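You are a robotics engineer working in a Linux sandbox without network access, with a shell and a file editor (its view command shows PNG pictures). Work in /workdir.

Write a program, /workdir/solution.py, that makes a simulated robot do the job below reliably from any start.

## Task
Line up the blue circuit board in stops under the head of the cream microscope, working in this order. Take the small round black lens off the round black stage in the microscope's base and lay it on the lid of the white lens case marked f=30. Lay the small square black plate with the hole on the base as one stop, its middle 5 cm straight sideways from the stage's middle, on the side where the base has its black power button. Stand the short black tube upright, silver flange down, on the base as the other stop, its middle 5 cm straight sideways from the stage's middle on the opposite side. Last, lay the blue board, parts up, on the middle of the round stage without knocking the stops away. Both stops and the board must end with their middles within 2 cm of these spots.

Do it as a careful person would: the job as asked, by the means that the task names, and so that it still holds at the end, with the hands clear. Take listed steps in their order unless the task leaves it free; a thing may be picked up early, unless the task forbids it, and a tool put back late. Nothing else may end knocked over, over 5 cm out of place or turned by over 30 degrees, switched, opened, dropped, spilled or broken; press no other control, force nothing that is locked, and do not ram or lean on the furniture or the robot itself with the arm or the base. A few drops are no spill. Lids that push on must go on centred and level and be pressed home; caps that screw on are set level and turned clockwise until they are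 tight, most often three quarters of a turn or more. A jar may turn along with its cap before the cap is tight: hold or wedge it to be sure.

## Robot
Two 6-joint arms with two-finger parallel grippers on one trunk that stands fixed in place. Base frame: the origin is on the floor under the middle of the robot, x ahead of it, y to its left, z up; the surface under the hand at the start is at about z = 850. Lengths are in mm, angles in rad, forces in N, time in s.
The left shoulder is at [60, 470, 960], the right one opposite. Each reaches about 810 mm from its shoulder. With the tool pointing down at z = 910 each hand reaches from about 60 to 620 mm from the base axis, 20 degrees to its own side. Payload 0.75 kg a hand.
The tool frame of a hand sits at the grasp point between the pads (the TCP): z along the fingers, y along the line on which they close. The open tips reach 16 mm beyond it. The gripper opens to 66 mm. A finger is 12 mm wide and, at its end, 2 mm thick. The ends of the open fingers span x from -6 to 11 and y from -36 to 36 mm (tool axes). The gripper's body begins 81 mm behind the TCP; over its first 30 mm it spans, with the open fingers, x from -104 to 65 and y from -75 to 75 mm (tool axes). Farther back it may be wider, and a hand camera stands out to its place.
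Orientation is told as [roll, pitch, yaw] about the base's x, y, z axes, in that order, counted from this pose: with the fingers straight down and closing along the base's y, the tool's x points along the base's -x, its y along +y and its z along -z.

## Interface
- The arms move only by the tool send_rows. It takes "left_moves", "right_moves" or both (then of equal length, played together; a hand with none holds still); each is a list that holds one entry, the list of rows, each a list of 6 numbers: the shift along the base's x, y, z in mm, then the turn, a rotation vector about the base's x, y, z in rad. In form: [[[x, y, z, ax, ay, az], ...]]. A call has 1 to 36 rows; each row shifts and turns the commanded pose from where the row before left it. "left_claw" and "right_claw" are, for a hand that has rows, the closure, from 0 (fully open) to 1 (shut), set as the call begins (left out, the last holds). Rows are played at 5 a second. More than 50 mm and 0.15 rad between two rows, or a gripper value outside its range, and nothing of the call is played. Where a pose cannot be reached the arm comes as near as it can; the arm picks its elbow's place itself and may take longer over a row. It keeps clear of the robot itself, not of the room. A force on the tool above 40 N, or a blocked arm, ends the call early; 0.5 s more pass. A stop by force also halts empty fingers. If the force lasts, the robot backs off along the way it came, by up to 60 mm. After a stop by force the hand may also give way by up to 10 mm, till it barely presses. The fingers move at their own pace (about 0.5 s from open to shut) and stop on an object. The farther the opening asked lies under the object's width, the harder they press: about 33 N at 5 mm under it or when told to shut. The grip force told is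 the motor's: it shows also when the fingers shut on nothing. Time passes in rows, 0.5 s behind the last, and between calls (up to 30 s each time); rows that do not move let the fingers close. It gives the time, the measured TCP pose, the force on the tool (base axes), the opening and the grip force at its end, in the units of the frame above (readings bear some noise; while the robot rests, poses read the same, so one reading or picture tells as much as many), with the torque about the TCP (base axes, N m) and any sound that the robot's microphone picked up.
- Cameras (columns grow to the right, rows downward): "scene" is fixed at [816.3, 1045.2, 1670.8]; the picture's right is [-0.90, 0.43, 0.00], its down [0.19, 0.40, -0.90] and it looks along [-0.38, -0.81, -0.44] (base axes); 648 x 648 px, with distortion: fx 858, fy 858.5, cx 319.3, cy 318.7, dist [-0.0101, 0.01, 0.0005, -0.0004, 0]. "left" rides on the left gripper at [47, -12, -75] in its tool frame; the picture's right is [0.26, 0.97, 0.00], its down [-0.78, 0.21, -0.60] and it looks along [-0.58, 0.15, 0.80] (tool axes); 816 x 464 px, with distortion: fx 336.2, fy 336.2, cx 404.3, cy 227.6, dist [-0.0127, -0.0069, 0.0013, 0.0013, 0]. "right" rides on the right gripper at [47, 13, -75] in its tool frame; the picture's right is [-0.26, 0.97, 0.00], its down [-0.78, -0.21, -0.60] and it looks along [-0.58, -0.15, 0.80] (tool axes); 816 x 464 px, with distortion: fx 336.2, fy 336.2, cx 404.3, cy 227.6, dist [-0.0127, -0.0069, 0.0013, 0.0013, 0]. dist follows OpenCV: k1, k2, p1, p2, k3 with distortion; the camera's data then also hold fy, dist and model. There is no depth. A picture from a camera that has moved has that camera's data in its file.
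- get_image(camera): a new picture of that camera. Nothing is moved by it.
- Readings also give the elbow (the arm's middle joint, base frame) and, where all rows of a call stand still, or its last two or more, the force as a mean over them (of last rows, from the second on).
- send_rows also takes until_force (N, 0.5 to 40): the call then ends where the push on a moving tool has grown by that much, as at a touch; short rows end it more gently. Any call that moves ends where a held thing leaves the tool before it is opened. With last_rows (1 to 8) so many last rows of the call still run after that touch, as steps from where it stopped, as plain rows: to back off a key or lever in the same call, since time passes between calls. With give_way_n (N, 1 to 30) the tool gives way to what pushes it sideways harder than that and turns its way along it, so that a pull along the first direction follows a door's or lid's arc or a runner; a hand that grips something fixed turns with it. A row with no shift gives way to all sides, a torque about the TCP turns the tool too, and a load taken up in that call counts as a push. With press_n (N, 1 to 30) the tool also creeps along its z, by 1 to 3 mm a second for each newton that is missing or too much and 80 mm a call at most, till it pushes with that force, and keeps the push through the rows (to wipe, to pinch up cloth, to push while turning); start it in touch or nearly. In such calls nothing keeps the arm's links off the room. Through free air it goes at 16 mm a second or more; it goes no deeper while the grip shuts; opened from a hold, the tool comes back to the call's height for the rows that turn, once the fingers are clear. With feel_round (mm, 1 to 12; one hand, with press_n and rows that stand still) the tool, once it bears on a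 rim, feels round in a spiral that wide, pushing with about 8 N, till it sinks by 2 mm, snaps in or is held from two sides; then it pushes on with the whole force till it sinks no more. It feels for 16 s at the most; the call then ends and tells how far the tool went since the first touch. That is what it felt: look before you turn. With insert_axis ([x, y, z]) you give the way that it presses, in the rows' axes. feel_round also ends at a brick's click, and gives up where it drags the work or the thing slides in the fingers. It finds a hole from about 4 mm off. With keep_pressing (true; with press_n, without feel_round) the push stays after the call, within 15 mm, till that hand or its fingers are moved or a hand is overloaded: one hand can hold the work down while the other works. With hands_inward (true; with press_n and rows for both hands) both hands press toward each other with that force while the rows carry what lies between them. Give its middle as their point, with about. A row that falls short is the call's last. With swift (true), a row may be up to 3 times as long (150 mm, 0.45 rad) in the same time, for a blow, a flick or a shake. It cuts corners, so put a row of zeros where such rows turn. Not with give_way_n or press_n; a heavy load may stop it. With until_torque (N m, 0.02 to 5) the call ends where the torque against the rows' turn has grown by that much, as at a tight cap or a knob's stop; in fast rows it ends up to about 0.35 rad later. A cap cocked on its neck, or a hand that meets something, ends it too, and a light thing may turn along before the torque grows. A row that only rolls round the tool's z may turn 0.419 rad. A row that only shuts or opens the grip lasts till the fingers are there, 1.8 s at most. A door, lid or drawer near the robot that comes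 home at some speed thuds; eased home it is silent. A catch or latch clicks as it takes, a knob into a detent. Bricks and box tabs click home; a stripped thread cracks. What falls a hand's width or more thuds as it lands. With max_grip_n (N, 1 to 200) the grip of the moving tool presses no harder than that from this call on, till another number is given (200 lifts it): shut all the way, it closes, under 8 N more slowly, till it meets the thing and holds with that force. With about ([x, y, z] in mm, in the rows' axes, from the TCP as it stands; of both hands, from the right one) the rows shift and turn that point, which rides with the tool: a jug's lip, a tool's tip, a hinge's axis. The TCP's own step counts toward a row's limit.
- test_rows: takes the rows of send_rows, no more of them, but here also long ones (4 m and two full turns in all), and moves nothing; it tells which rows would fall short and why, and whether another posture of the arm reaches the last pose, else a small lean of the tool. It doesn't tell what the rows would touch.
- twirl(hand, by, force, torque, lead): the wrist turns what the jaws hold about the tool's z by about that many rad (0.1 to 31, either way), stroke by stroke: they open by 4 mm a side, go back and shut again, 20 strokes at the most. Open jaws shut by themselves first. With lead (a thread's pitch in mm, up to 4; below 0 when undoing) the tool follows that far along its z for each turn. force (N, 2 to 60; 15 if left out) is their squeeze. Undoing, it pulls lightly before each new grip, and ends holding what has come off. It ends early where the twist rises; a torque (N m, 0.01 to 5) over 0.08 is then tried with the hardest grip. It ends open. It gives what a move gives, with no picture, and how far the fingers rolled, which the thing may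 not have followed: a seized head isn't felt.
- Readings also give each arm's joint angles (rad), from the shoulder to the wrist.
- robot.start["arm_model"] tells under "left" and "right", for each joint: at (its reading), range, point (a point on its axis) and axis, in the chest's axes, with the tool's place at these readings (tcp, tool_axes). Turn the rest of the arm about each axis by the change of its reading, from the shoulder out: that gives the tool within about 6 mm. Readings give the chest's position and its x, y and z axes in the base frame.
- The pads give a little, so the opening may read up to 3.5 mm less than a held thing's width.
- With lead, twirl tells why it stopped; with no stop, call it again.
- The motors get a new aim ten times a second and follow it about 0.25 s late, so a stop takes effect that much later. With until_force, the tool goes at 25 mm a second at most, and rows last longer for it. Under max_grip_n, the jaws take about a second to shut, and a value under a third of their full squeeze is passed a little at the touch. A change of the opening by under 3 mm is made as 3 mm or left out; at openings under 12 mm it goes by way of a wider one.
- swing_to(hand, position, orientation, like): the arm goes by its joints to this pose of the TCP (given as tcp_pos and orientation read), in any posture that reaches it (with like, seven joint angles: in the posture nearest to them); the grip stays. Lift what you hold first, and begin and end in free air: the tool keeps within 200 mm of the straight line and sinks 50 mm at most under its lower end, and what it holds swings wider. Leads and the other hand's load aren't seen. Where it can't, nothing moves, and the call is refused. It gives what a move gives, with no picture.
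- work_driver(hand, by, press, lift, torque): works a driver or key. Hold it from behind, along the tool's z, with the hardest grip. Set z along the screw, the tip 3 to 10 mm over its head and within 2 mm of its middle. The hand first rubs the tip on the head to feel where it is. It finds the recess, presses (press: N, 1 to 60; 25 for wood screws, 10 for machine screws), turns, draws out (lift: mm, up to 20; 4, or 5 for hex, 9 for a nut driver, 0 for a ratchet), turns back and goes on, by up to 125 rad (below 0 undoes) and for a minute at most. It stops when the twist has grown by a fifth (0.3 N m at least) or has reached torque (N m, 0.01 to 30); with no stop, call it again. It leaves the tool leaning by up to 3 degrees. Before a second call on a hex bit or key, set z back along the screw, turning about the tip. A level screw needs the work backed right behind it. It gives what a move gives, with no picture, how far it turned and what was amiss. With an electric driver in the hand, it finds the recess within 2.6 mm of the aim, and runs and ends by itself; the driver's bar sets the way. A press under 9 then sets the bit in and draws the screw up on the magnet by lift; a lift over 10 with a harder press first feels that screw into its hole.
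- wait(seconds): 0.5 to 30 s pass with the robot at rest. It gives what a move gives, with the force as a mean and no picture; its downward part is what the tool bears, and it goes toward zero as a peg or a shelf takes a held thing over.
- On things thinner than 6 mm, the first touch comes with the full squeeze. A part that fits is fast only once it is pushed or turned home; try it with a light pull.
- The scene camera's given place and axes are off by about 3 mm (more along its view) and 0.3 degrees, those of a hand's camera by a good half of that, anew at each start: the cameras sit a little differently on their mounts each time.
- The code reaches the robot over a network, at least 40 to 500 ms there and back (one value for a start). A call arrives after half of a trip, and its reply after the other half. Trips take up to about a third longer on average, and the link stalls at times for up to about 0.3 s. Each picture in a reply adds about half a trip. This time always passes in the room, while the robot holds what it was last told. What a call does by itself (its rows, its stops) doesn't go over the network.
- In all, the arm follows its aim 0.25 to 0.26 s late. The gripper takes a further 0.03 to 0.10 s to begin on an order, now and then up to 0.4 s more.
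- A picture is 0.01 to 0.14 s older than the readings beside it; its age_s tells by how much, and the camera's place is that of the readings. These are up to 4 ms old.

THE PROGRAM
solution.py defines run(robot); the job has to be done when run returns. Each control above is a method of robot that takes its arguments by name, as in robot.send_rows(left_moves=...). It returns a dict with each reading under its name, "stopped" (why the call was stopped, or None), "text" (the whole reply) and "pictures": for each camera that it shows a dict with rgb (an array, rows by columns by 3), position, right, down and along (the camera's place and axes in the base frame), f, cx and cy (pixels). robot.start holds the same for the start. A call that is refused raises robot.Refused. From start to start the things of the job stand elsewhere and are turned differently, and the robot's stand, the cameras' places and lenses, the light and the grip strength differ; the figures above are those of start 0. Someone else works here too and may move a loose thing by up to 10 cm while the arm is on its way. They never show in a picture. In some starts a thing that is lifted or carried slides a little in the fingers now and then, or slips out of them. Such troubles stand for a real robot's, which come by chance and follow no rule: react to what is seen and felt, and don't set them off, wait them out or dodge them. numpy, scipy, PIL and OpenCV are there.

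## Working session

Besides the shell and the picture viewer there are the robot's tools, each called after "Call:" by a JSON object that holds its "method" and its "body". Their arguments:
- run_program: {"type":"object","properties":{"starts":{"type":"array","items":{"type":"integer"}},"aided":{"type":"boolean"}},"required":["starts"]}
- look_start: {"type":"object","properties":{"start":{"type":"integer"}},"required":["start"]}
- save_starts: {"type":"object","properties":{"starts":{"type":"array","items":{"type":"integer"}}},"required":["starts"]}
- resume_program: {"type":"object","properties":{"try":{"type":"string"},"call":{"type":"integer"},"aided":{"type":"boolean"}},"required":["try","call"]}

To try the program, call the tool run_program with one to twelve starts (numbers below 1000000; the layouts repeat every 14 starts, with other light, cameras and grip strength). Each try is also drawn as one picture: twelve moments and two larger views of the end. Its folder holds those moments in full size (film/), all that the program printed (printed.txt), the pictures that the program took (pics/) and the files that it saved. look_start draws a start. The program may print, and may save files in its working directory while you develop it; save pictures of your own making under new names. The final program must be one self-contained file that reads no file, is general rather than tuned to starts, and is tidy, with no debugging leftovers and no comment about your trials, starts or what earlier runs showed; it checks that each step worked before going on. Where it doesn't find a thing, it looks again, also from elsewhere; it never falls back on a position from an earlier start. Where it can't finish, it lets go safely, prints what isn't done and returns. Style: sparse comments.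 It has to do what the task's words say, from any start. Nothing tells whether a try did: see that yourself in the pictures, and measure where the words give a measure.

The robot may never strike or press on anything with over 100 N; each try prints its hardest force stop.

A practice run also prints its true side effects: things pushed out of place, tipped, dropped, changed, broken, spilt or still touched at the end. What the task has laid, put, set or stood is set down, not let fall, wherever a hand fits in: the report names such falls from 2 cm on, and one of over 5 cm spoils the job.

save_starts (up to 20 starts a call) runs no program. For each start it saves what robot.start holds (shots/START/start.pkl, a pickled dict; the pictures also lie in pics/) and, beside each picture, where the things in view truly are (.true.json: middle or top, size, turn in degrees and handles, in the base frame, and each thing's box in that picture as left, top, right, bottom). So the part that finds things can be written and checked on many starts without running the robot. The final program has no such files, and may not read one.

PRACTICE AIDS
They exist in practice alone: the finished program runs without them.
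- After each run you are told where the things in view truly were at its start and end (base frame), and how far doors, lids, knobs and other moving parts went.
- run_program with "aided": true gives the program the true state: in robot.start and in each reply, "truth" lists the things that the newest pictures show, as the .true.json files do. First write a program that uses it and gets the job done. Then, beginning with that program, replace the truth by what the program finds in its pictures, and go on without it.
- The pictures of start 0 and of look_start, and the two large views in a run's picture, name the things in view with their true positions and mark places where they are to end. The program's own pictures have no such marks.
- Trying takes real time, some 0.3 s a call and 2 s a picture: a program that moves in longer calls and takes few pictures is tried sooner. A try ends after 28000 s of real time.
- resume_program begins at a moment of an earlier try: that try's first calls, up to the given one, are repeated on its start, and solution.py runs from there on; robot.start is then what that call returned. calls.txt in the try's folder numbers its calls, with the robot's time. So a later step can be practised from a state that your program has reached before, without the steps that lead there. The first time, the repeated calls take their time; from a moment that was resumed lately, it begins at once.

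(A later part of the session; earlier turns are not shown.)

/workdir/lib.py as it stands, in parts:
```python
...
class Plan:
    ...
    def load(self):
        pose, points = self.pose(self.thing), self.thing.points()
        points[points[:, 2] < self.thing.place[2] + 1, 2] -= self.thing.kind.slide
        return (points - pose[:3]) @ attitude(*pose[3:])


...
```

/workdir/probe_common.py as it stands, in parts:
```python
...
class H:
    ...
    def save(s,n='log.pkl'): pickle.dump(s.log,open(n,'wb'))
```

Call:
{"method": "run_program", "body": {"starts": [200,201,202,203,204,205,206,207,208,209,210,211], "aided": false}}

```text
start 200: the program ran to its end; ended at 279 s after 120 calls; force stops 0; side effects: none; picture: runs/024_start200/film.png
truly, at the start (base frame, mm): mounted lens middle [550.0, 100.0, 918.0], turned 180.0 degrees; lens case middle [481.0, 334.0, 861.0], turned -133.0 degrees; cage plate middle [359.0, 90.0, 854.0], turned -142.0 degrees; microscope stage top [550.0, 100.0, 912.0], turned -90.0 degrees; post holder middle [283.0, 122.0, 869.0], turned 159.0 degrees; photodiode board middle [450.0, -46.0, 858.0], turned 180.0 degrees; stereo microscope power button middle [447.0, 170.0, 878.0], slid to -0.0 (shut 0.0, open 2.0); microscope head middle [576.0, 100.0, 1120.0], slid to 23.8 (shut 0.0, open 24.0); microscope zoom knob middle [600.0, 147.0, 1110.0], turned to 0.0 degrees (shut 0.0, open 120.0); stereo microscope middle [580.0, 100.0, 1016.0], turned -90.0 degrees; parts box middle [625.0, 310.0, 864.0], turned -92.0 degrees; plastic wrapping film middle [447.0, 518.0, 853.0], its own corners [[559.0, 650.0, 858.0], [321.0, 625.0, 850.0], [357.0, 386.0, 856.0], [546.0, 406.0, 850.0]], 92% lying open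; fibre holder middle [590.0, -160.0, 858.0], turned 180.0 degrees; microscope focus knob middle [680.0, 62.0, 1000.0], turned to 297.3 degrees (shut 0.0, open 300.0); fibre holder middle [590.0, -270.0, 858.0], turned 180.0 degrees; cleaning swab middle [699.0, 340.0, 856.0], turned -91.0 degrees
truly, at the end (base frame, mm): mounted lens middle [481.0, 336.0, 878.0], turned -180.0 degrees; lens case middle [481.0, 334.0, 861.0], turned -133.0 degrees; cage plate middle [549.0, 154.0, 916.0], turned -180.0 degrees; microscope stage top [550.0, 100.0, 912.0], turned -90.0 degrees; post holder middle [545.0, 49.0, 931.0], turned -180.0 degrees; photodiode board middle [548.0, 99.0, 920.0], turned -180.0 degrees; plastic wrapping film middle [447.0, 518.0, 853.0], its own corners [[559.0, 651.0, 857.0], [320.0, 625.0, 850.0], [355.0, 385.0, 855.0], [548.0, 406.0, 850.0]], 93% lying open; fusion splicer power button middle [563.0, -440.0, 958.0], slid to -0.0 (shut 0.0, open 2.0); splicer wind cover middle [603.0, -570.0, 986.0], turned to -0.0 degrees (shut 0.0, open 100.0); fusion splicer splice button middle [563.0, -655.0, 958.0], slid to -0.0 (shut 0.0, open 2.0); fusion splicer heat button middle [563.0, -700.0, 958.0], slid to -0.0 (shut 0.0, open 2.0)
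truly, parts that move: stereo microscope power button slides from 0 (shut) to 2 (open) mm: -0 at the start, -0 to -0 on the way, -0 at the end; microscope head slides from 0 (shut) to 24 (open) mm: 23.8 at the start, 23.8 to 23.8 on the way, 23.8 at the end; microscope zoom knob turns from 0 (shut) to 120 (open) degrees: 0 at the start, 0 to 0 on the way, 0 at the end; microscope focus knob turns from 0 (shut) to 300 (open) degrees: 297.3 at the start, 297.2 to 297.3 on the way, 297.2 at the end; fusion splicer power button slides from 0 (shut) to 2 (open) mm: -0 at the start, -0 to -0 on the way, -0 at the end; splicer wind cover turns from 0 (shut) to 100 (open) degrees: -0 at the start, -0 to -0 on the way, -0 at the end; fusion splicer splice button slides from 0 (shut) to 2 (open) mm: -0 at the start, -0 to -0 on the way, -0 at the end; fusion splicer heat button slides from 0 (shut) to 2 (open) mm: -0 at the start, -0 to -0 on the way, -0 at the end
The lens is on its case and the board lies between the stops.

start 201: the program ran to its end; ended at 234 s after 105 calls; force stops 0; side effects: none; picture: runs/024_start201/film.png
truly, at the start (base frame, mm): mounted lens middle [600.0, -250.0, 918.0], turned -180.0 degrees; lens case middle [431.0, -37.0, 861.0], turned -30.0 degrees; cage plate middle [442.0, -169.0, 854.0], turned -86.0 degrees; microscope stage top [600.0, -250.0, 912.0], turned -90.0 degrees; post holder middle [398.0, -302.0, 869.0], turned 86.0 degrees; photodiode board middle [467.0, -549.0, 858.0], turned -180.0 degrees; microscope head middle [626.0, -250.0, 1120.0], slid to 23.8 (shut 0.0, open 24.0); stereo microscope power button middle [497.0, -180.0, 878.0], slid to -0.0 (shut 0.0, open 2.0); plastic wrapping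 film middle [497.0, 168.0, 853.0], its own corners [[609.0, 300.0, 858.0], [370.0, 275.0, 850.0], [407.0, 36.0, 856.0], [596.0, 56.0, 850.0]], 92% lying open; fibre holder middle [640.0, -510.0, 858.0], turned 180.0 degrees; stereo microscope middle [630.0, -250.0, 1016.0], turned -90.0 degrees; fibre holder middle [640.0, -620.0, 858.0], turned 180.0 degrees; microscope focus knob middle [730.0, -287.0, 1000.0], turned to 297.3 degrees (shut 0.0, open 300.0)
truly, at the end (base frame, mm): mounted lens middle [428.0, -34.0, 878.0], turned -180.0 degrees; lens case middle [431.0, -37.0, 861.0], turned -30.0 degrees; cage plate middle [599.0, -201.0, 916.0], turned -90.0 degrees; microscope stage top [600.0, -250.0, 912.0], turned -90.0 degrees; post holder middle [606.0, -302.0, 931.0], turned 1.0 degrees; photodiode board middle [598.0, -251.0, 920.0], turned -179.0 degrees; microscope head middle [626.0, -250.0, 1120.0], slid to 23.8 (shut 0.0, open 24.0)
truly, parts that move: microscope head slides from 0 (shut) to 24 (open) mm: 23.8 at the start, 23.8 to 23.8 on the way, 23.8 at the end; stereo microscope power button slides from 0 (shut) to 2 (open) mm: -0 at the start, -0 to -0 on the way, -0 at the end; microscope focus knob turns from 0 (shut) to 300 (open) degrees: 297.3 at the start, 297.2 to 297.3 on the way, 297.2 at the end
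The lens is on its case and the board lies between the stops.

start 202: the program ran to its end; ended at 321 s after 130 calls; force stops 0; side effects: none; picture: runs/024_start202/film.png
truly, at the start (base frame, mm): mounted lens middle [700.0, -550.0, 918.0], turned 180.0 degrees; lens case middle [531.0, -434.0, 861.0], turned -107.0 degrees; cage plate middle [453.0, -372.0, 854.0], turned 110.0 degrees; microscope stage top [700.0, -550.0, 912.0], turned -90.0 degrees; post holder middle [462.0, -524.0, 869.0], turned 113.0 degrees; photodiode board middle [463.0, -718.0, 858.0], turned 180.0 degrees
truly, at the end (base frame, mm): mounted lens middle [532.0, -436.0, 878.0], turned 179.0 degrees; lens case middle [531.0, -434.0, 861.0], turned -107.0 degrees; cage plate middle [698.0, -497.0, 916.0], turned 165.0 degrees; microscope stage top [700.0, -550.0, 912.0], turned -90.0 degrees; post holder middle [704.0, -603.0, 931.0], turned -5.0 degrees; photodiode board middle [699.0, -549.0, 920.0], turned -179.0 degrees; stereo microscope power button middle [597.0, -480.0, 878.0], slid to -0.0 (shut 0.0, open 2.0)
truly, parts that move: microscope head slides from 0 (shut) to 24 (open) mm: 23.8 at the start, 23.8 to 23.8 on the way, 23.8 at the end; microscope zoom knob turns from 0 (shut) to 120 (open) degrees: 0 at the start, 0 to 0 on the way, 0 at the end; microscope focus knob turns from 0 (shut) to 300 (open) degrees: 297.3 at the start, 297.3 to 297.3 on the way, 297.3 at the end; stereo microscope power button slides from 0 (shut) to 2 (open) mm: -0 at the start, -0 to -0 on the way, -0 at the end
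Trying again: the right arm was stopped: stopped in row 19 (right hand): the held thing left the tool; the commanded pose is now the measured one
The lens is on its case and the board lies between the stops.

start 203: the program ran to its end; ended at 302 s after 116 calls; force stops 0; side effects: none; picture: runs/024_start203/film.png
truly, at the start (base frame, mm): mounted lens middle [550.0, 0.0, 918.0], turned 180.0 degrees; lens case middle [298.0, 231.0, 861.0], turned -90.0 degrees; cage plate middle [319.0, 14.0, 854.0], turned -173.0 degrees; microscope stage top [550.0, 0.0, 912.0], turned -90.0 degrees; post holder middle [304.0, -74.0, 869.0], turned 65.0 degrees; photodiode board middle [496.0, -172.0, 858.0], turned 180.0 degrees; stereo microscope power button middle [447.0, 70.0, 878.0], slid to -0.0 (shut 0.0, open 2.0); microscope head middle [576.0, 0.0, 1120.0], slid to 23.8 (shut 0.0, open 24.0); stereo microscope middle [580.0, 0.0, 1016.0], turned -90.0 degrees; microscope focus knob middle [680.0, -38.0, 1000.0], turned to 297.3 degrees (shut 0.0, open 300.0); parts box middle [625.0, 210.0, 864.0], turned -92.0 degrees; fibre holder middle [590.0, -260.0, 858.0], turned 180.0 degrees; plastic wrapping film middle [447.0, 418.0, 853.0], its own corners [[559.0, 550.0, 858.0], [321.0, 525.0, 850.0], [357.0, 286.0, 856.0], [546.0, 306.0, 850.0]], 92% lying open
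truly, at the end (base frame, mm): mounted lens middle [295.0, 233.0, 878.0], turned 179.0 degrees; lens case middle [298.0, 231.0, 861.0], turned -90.0 degrees; cage plate middle [551.0, 51.0, 916.0], turned -180.0 degrees; microscope stage top [550.0, 0.0, 912.0], turned -90.0 degrees; post holder middle [556.0, -48.0, 931.0], turned 39.0 degrees; photodiode board middle [552.0, -2.0, 920.0], turned -180.0 degrees; plastic wrapping film middle [447.0, 418.0, 853.0], its own corners [[559.0, 550.0, 858.0], [321.0, 525.0, 850.0], [357.0, 286.0, 856.0], [546.0, 306.0, 850.0]], 92% lying open; fusion splicer power button middle [563.0, -540.0, 958.0], slid to -0.0 (shut 0.0, open 2.0)
truly, parts that move: stereo microscope power button slides from 0 (shut) to 2 (open) mm: -0 at the start, -0 to -0 on the way, -0 at the end; microscope head slides from 0 (shut) to 24 (open) mm: 23.8 at the start, 23.8 to 23.8 on the way, 23.8 at the end; microscope focus knob turns from 0 (shut) to 300 (open) degrees: 297.3 at the start, 297.2 to 297.3 on the way, 297.2 at the end; hand power meter power button slides from 0 (shut) to 2 (open) mm: -0 at the start, -0 to -0 on the way, -0 at the end; fusion splicer power button slides from 0 (shut) to 2 (open) mm: -0 at the start, -0 to -0 on the way, -0 at the end
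The lens is on its case and the board lies between the stops.

start 204: the program ran to its end; ended at 260 s after 114 calls; force stops 0; side effects: none; picture: runs/024_start204/film.png
truly, at the start (base frame, mm): mounted lens middle [600.0, -450.0, 918.0], turned 180.0 degrees; lens case middle [338.0, -219.0, 861.0], turned 160.0 degrees; cage plate middle [371.0, -470.0, 854.0], turned -82.0 degrees; microscope stage top [600.0, -450.0, 912.0], turned -90.0 degrees; post holder middle [401.0, -537.0, 869.0], turned -134.0 degrees; photodiode board middle [456.0, -705.0, 858.0], turned 180.0 degrees; microscope head middle [626.0, -450.0, 1120.0], slid to 23.8 (shut 0.0, open 24.0); microscope zoom knob middle [650.0, -403.0, 1110.0], turned to 0.0 degrees (shut 0.0, open 120.0); stereo microscope power button middle [497.0, -380.0, 878.0], slid to -0.0 (shut 0.0, open 2.0)
truly, at the end (base frame, mm): mounted lens middle [336.0, -215.0, 878.0], turned 180.0 degrees; lens case middle [338.0, -219.0, 861.0], turned 160.0 degrees; cage plate middle [599.0, -399.0, 916.0], turned 0.0 degrees; microscope stage top [600.0, -450.0, 912.0], turned -90.0 degrees; post holder middle [597.0, -505.0, 931.0], turned -134.0 degrees; photodiode board middle [597.0, -451.0, 920.0], turned -179.0 degrees; stereo microscope power button middle [497.0, -380.0, 878.0], slid to -0.0 (shut 0.0, open 2.0); microscope head middle [626.0, -450.0, 1120.0], slid to 23.8 (shut 0.0, open 24.0); microscope zoom knob middle [650.0, -403.0, 1110.0], turned to 0.0 degrees (shut 0.0, open 120.0)
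truly, parts that move: microscope head slides from 0 (shut) to 24 (open) mm: 23.8 at the start, 23.8 to 23.8 on the way, 23.8 at the end; microscope zoom knob turns from 0 (shut) to 120 (open) degrees: 0 at the start, 0 to 0 on the way, 0 at the end; stereo microscope power button slides from 0 (shut) to 2 (open) mm: -0 at the start, -0 to -0 on the way, -0 at the end; microscope focus knob turns from 0 (shut) to 300 (open) degrees: 297.3 at the start, 297.2 to 297.3 on the way, 297.2 at the end
The lens is on its case and the board lies between the stops.

start 205: the program ran to its end; ended at 287 s after 111 calls; force stops 0; side effects: none; picture: runs/024_start205/film.png
truly, at the start (base frame, mm): mounted lens middle [550.0, 0.0, 918.0], turned 180.0 degrees; lens case middle [433.0, 187.0, 861.0], turned 56.0 degrees; cage plate middle [328.0, 71.0, 854.0], turned -78.0 degrees; microscope stage top [550.0, 0.0, 912.0], turned -90.0 degrees; post holder middle [368.0, -171.0, 869.0], turned 24.0 degrees; photodiode board middle [469.0, -169.0, 858.0], turned 180.0 degrees; stereo microscope power button middle [447.0, 70.0, 878.0], slid to -0.0 (shut 0.0, open 2.0); microscope head middle [576.0, 0.0, 1120.0], slid to 23.8 (shut 0.0, open 24.0); stereo microscope middle [580.0, 0.0, 1016.0], turned -90.0 degrees; microscope focus knob middle [680.0, -38.0, 1000.0], turned to 297.3 degrees (shut 0.0, open 300.0); plastic wrapping film middle [447.0, 418.0, 853.0], its own corners [[559.0, 550.0, 858.0], [321.0, 525.0, 850.0], [357.0, 286.0, 856.0], [546.0, 306.0, 850.0]], 92% lying open; fibre holder middle [590.0, -260.0, 858.0], turned 180.0 degrees; parts box middle [625.0, 210.0, 864.0], turned -92.0 degrees
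truly, at the end (base frame, mm): mounted lens middle [432.0, 188.0, 878.0], turned 180.0 degrees; lens case middle [433.0, 187.0, 861.0], turned 56.0 degrees; cage plate middle [550.0, 51.0, 916.0], turned -90.0 degrees; microscope stage top [550.0, 0.0, 912.0], turned -90.0 degrees; post holder middle [555.0, -50.0, 931.0], turned 15.0 degrees; photodiode board middle [548.0, 0.0, 920.0], turned -179.0 degrees; plastic wrapping film middle [447.0, 418.0, 853.0], its own corners [[559.0, 550.0, 858.0], [321.0, 525.0, 850.0], [357.0, 286.0, 856.0], [546.0, 306.0, 850.0]], 92% lying open; fusion splicer power button middle [563.0, -540.0, 958.0], slid to -0.0 (shut 0.0, open 2.0)
truly, parts that move: stereo microscope power button slides from 0 (shut) to 2 (open) mm: -0 at the start, -0 to -0 on the way, -0 at the end; microscope head slides from 0 (shut) to 24 (open) mm: 23.8 at the start, 23.8 to 23.8 on the way, 23.8 at the end; microscope focus knob turns from 0 (shut) to 300 (open) degrees: 297.3 at the start, 297.2 to 297.3 on the way, 297.2 at the end; fusion splicer power button slides from 0 (shut) to 2 (open) mm: -0 at the start, -0 to -0 on the way, -0 at the end
The lens is on its case and the board lies between the stops.

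start 206: the program ran to its end; ended at 365 s after 146 calls; force stops 0; side effects: none; picture: runs/024_start206/film.png
truly, at the start (base frame, mm): mounted lens middle [600.0, 150.0, 918.0], turned 180.0 degrees; lens case middle [402.0, 347.0, 861.0], turned -7.0 degrees; cage plate middle [455.0, 64.0, 854.0], turned 49.0 degrees; microscope stage top [600.0, 150.0, 912.0], turned -90.0 degrees; post holder middle [548.0, 16.0, 869.0], turned -64.0 degrees; photodiode board middle [559.0, -83.0, 858.0], turned 180.0 degrees; stereo microscope power button middle [497.0, 220.0, 878.0], slid to -0.0 (shut 0.0, open 2.0); microscope head middle [626.0, 150.0, 1120.0], slid to 23.8 (shut 0.0, open 24.0); plastic wrapping film middle [497.0, 568.0, 853.0], its own corners [[609.0, 700.0, 858.0], [371.0, 675.0, 850.0], [407.0, 436.0, 856.0], [596.0, 456.0, 850.0]], 92% lying open; stereo microscope middle [630.0, 150.0, 1016.0], turned -90.0 degrees; parts box middle [675.0, 360.0, 864.0], turned -92.0 degrees; microscope focus knob middle [730.0, 112.0, 1000.0], turned to 297.3 degrees (shut 0.0, open 300.0); fibre holder middle [640.0, -110.0, 858.0], turned 180.0 degrees; cleaning swab middle [749.0, 390.0, 856.0], turned -91.0 degrees
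truly, at the end (base frame, mm): mounted lens middle [402.0, 346.0, 878.0], turned -180.0 degrees; lens case middle [402.0, 347.0, 861.0], turned -7.0 degrees; cage plate middle [601.0, 201.0, 916.0], turned 90.0 degrees; microscope stage top [600.0, 150.0, 912.0], turned -90.0 degrees; post holder middle [605.0, 95.0, 931.0], turned -39.0 degrees; photodiode board middle [600.0, 150.0, 920.0], turned -179.0 degrees; plastic wrapping film middle [497.0, 568.0, 853.0], its own corners [[609.0, 700.0, 858.0], [371.0, 675.0, 850.0], [407.0, 436.0, 856.0], [596.0, 456.0, 850.0]], 92% lying open; fusion splicer power button middle [613.0, -390.0, 958.0], slid to -0.0 (shut 0.0, open 2.0); fusion splicer splice button middle [613.0, -605.0, 958.0], slid to -0.0 (shut 0.0, open 2.0)
truly, parts that move: stereo microscope power button slides from 0 (shut) to 2 (open) mm: -0 at the start, -0 to -0 on the way, -0 at the end; microscope head slides from 0 (shut) to 24 (open) mm: 23.8 at the start, 23.8 to 23.8 on the way, 23.8 at the end; microscope focus knob turns from 0 (shut) to 300 (open) degrees: 297.3 at the start, 297.2 to 297.3 on the way, 297.2 at the end; fusion splicer power button slides from 0 (shut) to 2 (open) mm: -0 at the start, -0 to -0 on the way, -0 at the end; fusion splicer splice button slides from 0 (shut) to 2 (open) mm: -0 at the start, -0 to -0 on the way, -0 at the end
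The lens is on its case and the board lies between the stops.

start 207: the program ran to its end; ended at 244 s after 100 calls; force stops 0; side effects: none; picture: runs/024_start207/film.png
truly, at the start (base frame, mm): mounted lens middle [500.0, -50.0, 918.0], turned -180.0 degrees; lens case middle [274.0, 87.0, 861.0], turned 150.0 degrees; cage plate middle [323.0, -32.0, 854.0], turned -14.0 degrees; microscope stage top [500.0, -50.0, 912.0], turned -90.0 degrees; post holder middle [255.0, -6.0, 869.0], turned 85.0 degrees; photodiode board middle [316.0, -193.0, 858.0], turned -180.0 degrees; stereo microscope power button middle [397.0, 20.0, 878.0], slid to -0.0 (shut 0.0, open 2.0); microscope head middle [526.0, -50.0, 1120.0], slid to 23.8 (shut 0.0, open 24.0); fibre holder middle [540.0, -310.0, 858.0], turned 180.0 degrees; stereo microscope middle [530.0, -50.0, 1016.0], turned -90.0 degrees; fibre holder middle [540.0, -420.0, 858.0], turned 180.0 degrees; parts box middle [575.0, 160.0, 864.0], turned -92.0 degrees; plastic wrapping film middle [397.0, 368.0, 853.0], its own corners [[509.0, 500.0, 858.0], [270.0, 475.0, 850.0], [307.0, 236.0, 856.0], [496.0, 256.0, 850.0]], 92% lying open; fusion splicer power button middle [513.0, -590.0, 958.0], slid to -0.0 (shut 0.0, open 2.0)
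truly, at the end (base frame, mm): mounted lens middle [274.0, 85.0, 878.0], turned -149.0 degrees; lens case middle [274.0, 87.0, 861.0], turned 150.0 degrees; cage plate middle [499.0, 3.0, 916.0], turned 0.0 degrees; microscope stage top [500.0, -50.0, 912.0], turned -90.0 degrees; post holder middle [503.0, -101.0, 931.0], turned 25.0 degrees; photodiode board middle [499.0, -51.0, 920.0], turned -179.0 degrees; fusion splicer power button middle [513.0, -590.0, 958.0], slid to -0.0 (shut 0.0, open 2.0); plastic wrapping film middle [397.0, 368.0, 853.0], its own corners [[509.0, 500.0, 858.0], [270.0, 475.0, 850.0], [307.0, 236.0, 856.0], [496.0, 256.0, 850.0]], 92% lying open; fibre holder middle [540.0, -420.0, 858.0], turned 180.0 degrees; splicer wind cover middle [553.0, -720.0, 986.0], turned to -0.0 degrees (shut 0.0, open 100.0); fibre holder middle [540.0, -310.0, 858.0], turned 180.0 degrees
truly, parts that move: stereo microscope power button slides from 0 (shut) to 2 (open) mm: -0 at the start, -0 to -0 on the way, -0 at the end; microscope head slides from 0 (shut) to 24 (open) mm: 23.8 at the start, 23.8 to 23.8 on the way, 23.8 at the end; fusion splicer power button slides from 0 (shut) to 2 (open) mm: -0 at the start, -0 to -0 on the way, -0 at the end; splicer wind cover turns from 0 (shut) to 100 (open) degrees: -0 at the start, -0 to -0 on the way, -0 at the end
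The lens is on its case and the board lies between the stops.

start 208: the program ran to its end; ended at 270 s after 114 calls; force stops 0; side effects: none; picture: runs/024_start208/film.png
truly, at the start (base frame, mm): mounted lens middle [550.0, 600.0, 918.0], turned -180.0 degrees; lens case middle [349.0, 798.0, 861.0], turned -92.0 degrees; cage plate middle [422.0, 769.0, 854.0], turned -51.0 degrees; microscope stage top [550.0, 600.0, 912.0], turned -90.0 degrees; post holder middle [351.0, 476.0, 869.0], turned -164.0 degrees; photodiode board middle [337.0, 400.0, 858.0], turned -180.0 degrees; hex driver middle [369.0, -362.0, 861.0], turned -120.0 degrees; sleeved splice middle [590.0, -340.0, 853.0], turned -85.0 degrees; fusion splicer heat button middle [563.0, -200.0, 958.0], slid to -0.0 (shut 0.0, open 2.0); fusion splicer splice button middle [563.0, -155.0, 958.0], slid to -0.0 (shut 0.0, open 2.0); microscope head middle [576.0, 600.0, 1120.0], slid to 23.8 (shut 0.0, open 24.0); fibre holder middle [590.0, 340.0, 858.0], turned 180.0 degrees; fibre holder middle [590.0, 230.0, 858.0], turned 180.0 degrees; fusion splicer power button middle [563.0, 60.0, 958.0], slid to -0.0 (shut 0.0, open 2.0); microscope zoom knob middle [600.0, 648.0, 1110.0], turned to 0.0 degrees (shut 0.0, open 120.0); sleeve oven lid middle [693.0, -155.0, 971.0], turned to -0.0 degrees (shut 0.0, open 100.0)
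truly, at the end (base frame, mm): mounted lens middle [351.0, 798.0, 878.0], turned -180.0 degrees; lens case middle [349.0, 798.0, 861.0], turned -92.0 degrees; cage plate middle [552.0, 650.0, 916.0], turned -90.0 degrees; microscope stage top [550.0, 600.0, 912.0], turned -90.0 degrees; post holder middle [547.0, 545.0, 931.0], turned -149.0 degrees; photodiode board middle [550.0, 599.0, 920.0], turned 175.0 degrees; hex driver middle [369.0, -362.0, 861.0], turned -120.0 degrees; microscope head middle [576.0, 600.0, 1120.0], slid to 23.8 (shut 0.0, open 24.0); stereo microscope power button middle [447.0, 670.0, 878.0], slid to -0.0 (shut 0.0, open 2.0); microscope zoom knob middle [600.0, 648.0, 1110.0], turned to 0.0 degrees (shut 0.0, open 120.0)
truly, parts that move: fusion splicer heat button slides from 0 (shut) to 2 (open) mm: -0 at the start, -0 to -0 on the way, -0 at the end; fusion splicer splice button slides from 0 (shut) to 2 (open) mm: -0 at the start, -0 to -0 on the way, -0 at the end; microscope head slides from 0 (shut) to 24 (open) mm: 23.8 at the start, 23.8 to 23.8 on the way, 23.8 at the end; fusion splicer power button slides from 0 (shut) to 2 (open) mm: -0 at the start, -0 to -0 on the way, -0 at the end; microscope zoom knob turns from 0 (shut) to 120 (open) degrees: 0 at the start, 0 to 0 on the way, 0 at the end; sleeve oven lid turns from 0 (shut) to 100 (open) degrees: -0 at the start, -0 to -0 on the way, -0 at the end; stereo microscope power button slides from 0 (shut) to 2 (open) mm: -0 at the start, -0 to -0 on the way, -0 at the end; microscope focus knob turns from 0 (shut) to 300 (open) degrees: 297.3 at the start, 297.3 to 297.3 on the way, 297.3 at the end
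The lens is on its case and the board lies between the stops.

start 209: the program ran to its end; ended at 268 s after 107 calls; force stops 0; side effects: none; picture: runs/024_start209/film.png
truly, at the start (base frame, mm): mounted lens middle [700.0, 350.0, 918.0], turned -180.0 degrees; lens case middle [536.0, 485.0, 861.0], turned 152.0 degrees; cage plate middle [480.0, 407.0, 854.0], turned 141.0 degrees; microscope stage top [700.0, 350.0, 912.0], turned -90.0 degrees; post holder middle [461.0, 180.0, 869.0], turned 165.0 degrees; photodiode board middle [632.0, 142.0, 858.0], turned -180.0 degrees; hex driver middle [519.0, -612.0, 861.0], turned -120.0 degrees; fusion splicer heat button middle [713.0, -450.0, 958.0], slid to -0.0 (shut 0.0, open 2.0); fusion splicer splice button middle [713.0, -405.0, 958.0], slid to -0.0 (shut 0.0, open 2.0); sleeved splice middle [710.0, -570.0, 853.0], turned -105.0 degrees; splicer wind cover middle [753.0, -320.0, 986.0], turned to -0.0 degrees (shut 0.0, open 100.0); sleeved splice middle [740.0, -590.0, 853.0], turned -85.0 degrees; stereo microscope power button middle [597.0, 420.0, 878.0], slid to -0.0 (shut 0.0, open 2.0); microscope head middle [726.0, 350.0, 1120.0], slid to 23.8 (shut 0.0, open 24.0); fusion splicer power button middle [713.0, -190.0, 958.0], slid to -0.0 (shut 0.0, open 2.0); fusion splicer middle [785.0, -320.0, 947.0], turned -90.0 degrees
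truly, at the end (base frame, mm): mounted lens middle [534.0, 487.0, 878.0], turned -178.0 degrees; lens case middle [536.0, 485.0, 861.0], turned 152.0 degrees; cage plate middle [699.0, 402.0, 916.0], turned 95.0 degrees; microscope stage top [700.0, 350.0, 912.0], turned -90.0 degrees; post holder middle [693.0, 297.0, 931.0], turned -177.0 degrees; photodiode board middle [698.0, 351.0, 920.0], turned -179.0 degrees; hex driver middle [519.0, -612.0, 861.0], turned -120.0 degrees
truly, parts that move: fusion splicer heat button slides from 0 (shut) to 2 (open) mm: -0 at the start, -0 to -0 on the way, -0 at the end; fusion splicer splice button slides from 0 (shut) to 2 (open) mm: -0 at the start, -0 to -0 on the way, -0 at the end; splicer wind cover turns from 0 (shut) to 100 (open) degrees: -0 at the start, -0 to -0 on the way, -0 at the end; stereo microscope power button slides from 0 (shut) to 2 (open) mm: -0 at the start, -0 to -0 on the way, -0 at the end; microscope head slides from 0 (shut) to 24 (open) mm: 23.8 at the start, 23.8 to 23.8 on the way, 23.8 at the end; fusion splicer power button slides from 0 (shut) to 2 (open) mm: -0 at the start, -0 to -0 on the way, -0 at the end; microscope zoom knob turns from 0 (shut) to 120 (open) degrees: 0 at the start, 0 to 0 on the way, 0 at the end; microscope focus knob turns from 0 (shut) to 300 (open) degrees: 297.3 at the start, 297.2 to 297.3 on the way, 297.2 at the end
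The lens is on its case and the board lies between the stops.

start 210: the program ran to its end; ended at 242 s after 108 calls; force stops 0; side effects: none; picture: runs/024_start210/film.png
truly, at the start (base frame, mm): mounted lens middle [550.0, -300.0, 918.0], turned -180.0 degrees; lens case middle [511.0, -108.0, 861.0], turned 86.0 degrees; cage plate middle [290.0, -236.0, 854.0], turned -12.0 degrees; microscope stage top [550.0, -300.0, 912.0], turned -90.0 degrees; post holder middle [319.0, -307.0, 869.0], turned -65.0 degrees; photodiode board middle [371.0, -537.0, 858.0], turned -180.0 degrees; microscope head middle [576.0, -300.0, 1120.0], slid to 23.8 (shut 0.0, open 24.0); microscope zoom knob middle [600.0, -252.0, 1110.0], turned to 0.0 degrees (shut 0.0, open 120.0); stereo microscope power button middle [447.0, -230.0, 878.0], slid to -0.0 (shut 0.0, open 2.0); stereo microscope middle [580.0, -300.0, 1016.0], turned -90.0 degrees; microscope focus knob middle [680.0, -337.0, 1000.0], turned to 297.3 degrees (shut 0.0, open 300.0); fibre holder middle [590.0, -560.0, 858.0], turned 180.0 degrees; fibre holder middle [590.0, -670.0, 858.0], turned 180.0 degrees; plastic wrapping film middle [447.0, 118.0, 853.0], its own corners [[559.0, 250.0, 858.0], [320.0, 225.0, 850.0], [357.0, -14.0, 856.0], [546.0, 6.0, 850.0]], 92% lying open
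truly, at the end (base frame, mm): mounted lens middle [508.0, -108.0, 878.0], turned 180.0 degrees; lens case middle [511.0, -108.0, 861.0], turned 86.0 degrees; cage plate middle [551.0, -248.0, 916.0], turned 0.0 degrees; microscope stage top [550.0, -300.0, 912.0], turned -90.0 degrees; post holder middle [555.0, -354.0, 931.0], turned -27.0 degrees; photodiode board middle [550.0, -300.0, 920.0], turned -180.0 degrees; microscope head middle [576.0, -300.0, 1120.0], slid to 23.8 (shut 0.0, open 24.0); microscope zoom knob middle [600.0, -252.0, 1110.0], turned to 0.0 degrees (shut 0.0, open 120.0)
truly, parts that move: microscope head slides from 0 (shut) to 24 (open) mm: 23.8 at the start, 23.8 to 23.8 on the way, 23.8 at the end; microscope zoom knob turns from 0 (shut) to 120 (open) degrees: 0 at the start, 0 to 0 on the way, 0 at the end; stereo microscope power button slides from 0 (shut) to 2 (open) mm: -0 at the start, -0 to -0 on the way, -0 at the end; microscope focus knob turns from 0 (shut) to 300 (open) degrees: 297.3 at the start, 297.3 to 297.3 on the way, 297.3 at the end; fusion splicer power button slides from 0 (shut) to 2 (open) mm: -0 at the start, -0 to -0 on the way, -0 at the end
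The lens is on its case and the board lies between the stops.

start 211: the program ran to its end; ended at 261 s after 108 calls; force stops 0; side effects: none; picture: runs/024_start211/film.png
truly, at the start (base frame, mm): mounted lens middle [600.0, -350.0, 918.0], turned 180.0 degrees; lens case middle [394.0, -130.0, 861.0], turned 35.0 degrees; cage plate middle [449.0, -302.0, 854.0], turned 24.0 degrees; microscope stage top [600.0, -350.0, 912.0], turned -90.0 degrees; post holder middle [520.0, -492.0, 869.0], turned -173.0 degrees; photodiode board middle [428.0, -569.0, 858.0], turned 180.0 degrees; microscope head middle [626.0, -350.0, 1120.0], slid to 23.8 (shut 0.0, open 24.0); microscope zoom knob middle [650.0, -303.0, 1110.0], turned to 0.0 degrees (shut 0.0, open 120.0); stereo microscope power button middle [497.0, -280.0, 878.0], slid to -0.0 (shut 0.0, open 2.0); stereo microscope middle [630.0, -350.0, 1016.0], turned -90.0 degrees
truly, at the end (base frame, mm): mounted lens middle [393.0, -129.0, 878.0], turned -180.0 degrees; lens case middle [394.0, -130.0, 861.0], turned 35.0 degrees; cage plate middle [596.0, -298.0, 916.0], turned 90.0 degrees; microscope stage top [600.0, -350.0, 912.0], turned -90.0 degrees; post holder middle [597.0, -404.0, 931.0], turned -165.0 degrees; photodiode board middle [600.0, -350.0, 920.0], turned 179.0 degrees; microscope head middle [626.0, -350.0, 1120.0], slid to 23.8 (shut 0.0, open 24.0); microscope zoom knob middle [650.0, -303.0, 1110.0], turned to 0.0 degrees (shut 0.0, open 120.0)
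truly, parts that move: microscope head slides from 0 (shut) to 24 (open) mm: 23.8 at the start, 23.8 to 23.8 on the way, 23.8 at the end; microscope zoom knob turns from 0 (shut) to 120 (open) degrees: 0 at the start, 0 to 0 on the way, 0 at the end; stereo microscope power button slides from 0 (shut) to 2 (open) mm: -0 at the start, -0 to -0 on the way, -0 at the end; microscope focus knob turns from 0 (shut) to 300 (open) degrees: 297.3 at the start, 297.2 to 297.3 on the way, 297.2 at the end; fusion splicer power button slides from 0 (shut) to 2 (open) mm: -0 at the start, -0 to -0 on the way, -0 at the end
The lens is on its case and the board lies between the stops.
```

```bash
cd /workdir && cmp solution.py lib.py && wc -l solution.py && ls runs | tail -15 && ls runs/024_start202 && cat runs/024_start202/printed.txt && cat runs/024_start202/calls.txt | head -150
```

```text
1746 solution.py
023_start156
023_start160
023_start166
024_start200
024_start201
024_start202
024_start203
024_start204
024_start205
024_start206
024_start207
024_start208
024_start209
024_start210
024_start211
calls.txt
film
film.png
pics
printed.txt
solution.py
Trying again: the right arm was stopped: stopped in row 19 (right hand): the held thing left the tool; the commanded pose is now the measured one
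The lens is on its case and the board lies between the stops.
1 2.1 s send_rows
2 5.8 s send_rows
3 12.4 s send_rows
4 12.7 s get_image
5 17.5 s send_rows
6 17.7 s get_image
7 22.3 s send_rows
8 22.6 s get_image
9 26.6 s send_rows
10 26.8 s get_image
11 32.1 s send_rows
12 32.4 s get_image
13 37.0 s send_rows
14 37.2 s get_image
15 43.4 s send_rows
16 43.6 s get_image
17 50.3 s send_rows
18 50.5 s get_image
19 59.3 s send_rows
20 64.2 s send_rows
21 64.4 s get_image
22 67.0 s send_rows
23 69.5 s send_rows
24 69.7 s get_image
25 72.4 s send_rows
26 74.3 s send_rows
27 77.6 s send_rows
28 81.0 s send_rows
29 84.5 s send_rows
30 84.7 s get_image
31 88.5 s send_rows
32 90.2 s send_rows
33 91.9 s send_rows
34 92.2 s get_image
35 94.7 s send_rows
36 96.8 s send_rows
37 98.9 s send_rows
38 101.0 s send_rows
39 103.8 s send_rows
40 105.9 s send_rows
41 106.1 s get_image
42 114.6 s send_rows
43 117.8 s send_rows
44 118.0 s get_image
45 120.4 s send_rows
46 123.1 s send_rows
47 123.3 s get_image
48 125.7 s send_rows
49 127.7 s send_rows
50 129.4 s send_rows
51 131.1 s send_rows
52 132.9 s send_rows
53 135.8 s send_rows
54 137.7 s send_rows
55 144.3 s send_rows
56 144.6 s get_image
57 148.2 s send_rows
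58 148.4 s get_image
59 150.9 s send_rows
60 153.1 s send_rows
61 155.0 s send_rows
62 157.1 s send_rows
63 160.1 s send_rows
64 162.0 s send_rows
65 162.2 s get_image
66 170.8 s send_rows
67 173.6 s send_rows
68 173.8 s get_image
69 176.3 s send_rows
70 179.0 s send_rows
71 179.2 s get_image
72 181.6 s send_rows
73 183.5 s send_rows
74 185.7 s send_rows
75 187.8 s send_rows
76 192.9 s send_rows
77 194.8 s send_rows
78 197.2 s send_rows
79 200.1 s send_rows
80 202.2 s send_rows
81 205.6 s send_rows
82 205.8 s get_image
83 212.2 s send_rows
84 212.4 s get_image
85 215.0 s send_rows
86 217.7 s send_rows
87 217.9 s get_image
88 220.6 s send_rows
89 222.5 s send_rows
90 224.7 s send_rows
91 226.8 s send_rows
92 231.2 s send_rows
93 231.4 s get_image
94 235.2 s send_rows
95 235.4 s get_image
96 237.8 s send_rows
97 240.1 s send_rows
98 242.2 s send_rows
99 244.1 s send_rows
100 246.1 s send_rows
101 248.2 s send_rows
102 250.9 s send_rows
103 252.9 s send_rows
104 253.1 s get_image
105 257.9 s send_rows
106 258.2 s get_image
107 260.7 s send_rows
108 263.4 s send_rows
109 263.6 s get_image
110 266.1 s send_rows
111 268.0 s send_rows
112 271.7 s send_rows
113 273.7 s send_rows
114 278.9 s send_rows
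115 279.1 s get_image
116 282.4 s send_rows
117 282.6 s get_image
118 285.2 s send_rows
119 287.3 s send_rows
120 289.3 s send_rows
121 291.4 s send_rows
122 294.2 s send_rows
123 296.3 s send_rows
124 296.5 s get_image
125 305.4 s send_rows
126 309.9 s send_rows
127 310.1 s get_image
128 314.2 s send_rows
129 314.4 s get_image
130 320.8 s send_rows
```

View /workdir/runs/024_start202/film.png

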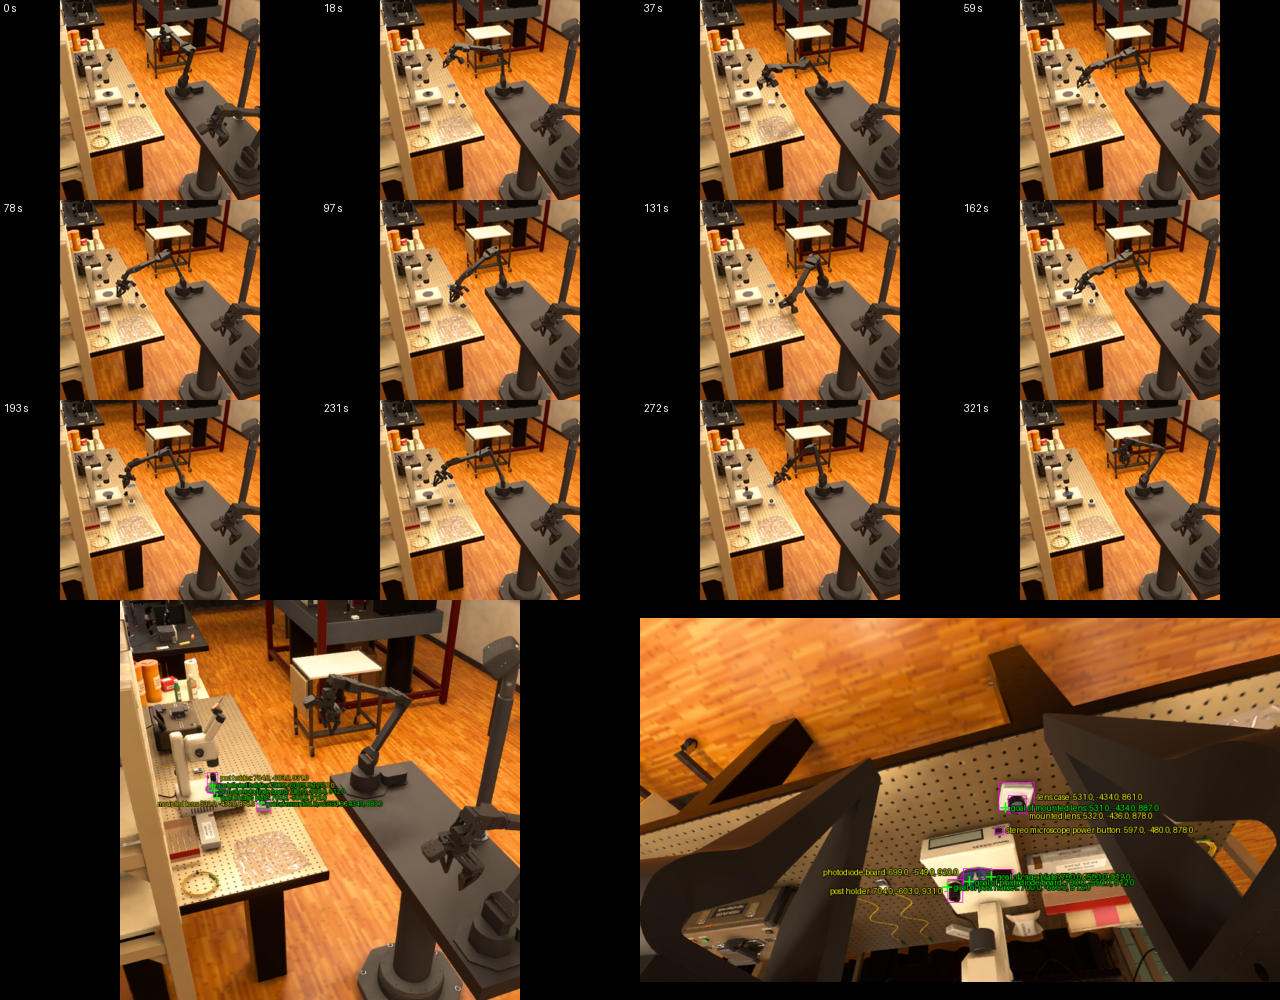

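```bash
cd /workdir && ls runs/024_start202/pics | grep png | tr '\n' ' '; ls runs/024_start202/film; cmp solution.py runs/024_start202/solution.py && echo same; for d in runs/024_start2*; do echo "== $d"; cat $d/printed.txt; done; grep -n "#" solution.py | head -60; grep -nE "open\(|pickle|truth|imwrite|imread" solution.py
```

```text
000_left.png 000_right.png 000_scene.png 006_right.png 009_right.png 011_right.png 014_right.png 017_right.png 019_right.png 023_right.png 026_right.png 030_right.png 035_right.png 043_right.png 048_right.png 057_right.png 061_right.png 065_right.png 076_right.png 078_right.png 087_right.png 091_right.png 094_right.png 108_right.png 110_right.png 114_right.png 121_right.png 123_right.png 133_right.png 136_right.png 139_right.png 146_right.png 148_right.png 156_right.png 160_right.png 162_right.png 00_0s.png
01_18s.png
02_37s.png
03_59s.png
04_78s.png
05_97s.png
06_131s.png
07_162s.png
08_193s.png
09_231s.png
10_272s.png
11_321s.png
same
== runs/024_start200
The lens is on its case and the board lies between the stops.
== runs/024_start201
The lens is on its case and the board lies between the stops.
== runs/024_start202
Trying again: the right arm was stopped: stopped in row 19 (right hand): the held thing left the tool; the commanded pose is now the measured one
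The lens is on its case and the board lies between the stops.
== runs/024_start203
The lens is on its case and the board lies between the stops.
== runs/024_start204
The lens is on its case and the board lies between the stops.
== runs/024_start205
The lens is on its case and the board lies between the stops.
== runs/024_start206
The lens is on its case and the board lies between the stops.
== runs/024_start207
The lens is on its case and the board lies between the stops.
== runs/024_start208
The lens is on its case and the board lies between the stops.
== runs/024_start209
The lens is on its case and the board lies between the stops.
== runs/024_start210
The lens is on its case and the board lies between the stops.
== runs/024_start211
The lens is on its case and the board lies between the stops.
32:# ---------------------------------------------------------------- geometry
108:# ---------------------------------------------------------------- arm and hand
193:# ---------------------------------------------------------------- the bench and the things
272:# A lying tube is taken by its flange, and the hand swings over to stand it up.
305:# ---------------------------------------------------------------- pictures
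685:# ---------------------------------------------------------------- knowing and moving an arm
944:# ---------------------------------------------------------------- planning
1290:# ---------------------------------------------------------------- the job
1308:    # ---- what is where
1455:    # ---- getting about
1513:    # ---- moving a thing
1694:    # ---- the steps in their order
```

```bash
cd /workdir && python3 -c "
from PIL import Image, ImageDraw
n=['087','091','094','108','110','114']
W=Image.new('RGB',(816*2,464*3))
for i,k in enumerate(n):
    im=Image.open(f'runs/024_start202/pics/{k}_right.png').convert('RGB'); ImageDraw.Draw(im).text((8,8),k,fill=(0,255,0)); W.paste(im,((i%2)*816,(i//2)*464))
W.save('/tmp/slip202.png')
"; for k in 087 091 094 108 110 114; do echo $k; python3 -c "
import json;d=json.load(open('/workdir/runs/024_start202/pics/${k}_right.json'));print({a:d[a] for a in d if a in('position','time','time_s','age_s')})"; done
```

```text
087
{'position': [628.2, -506.3, 1058.2], 'age_s': 0.028}
091
{'position': [495.5, -575.1, 1021.6], 'age_s': 0.044}
094
{'position': [488.7, -557.5, 978.2], 'age_s': 0.045}
108
{'position': [537.7, -468.8, 1164.1], 'age_s': 0.031}
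110
{'position': [526.6, -628.8, 1023.4], 'age_s': 0.048}
114
{'position': [539.5, -613.8, 977.4], 'age_s': 0.053}
```

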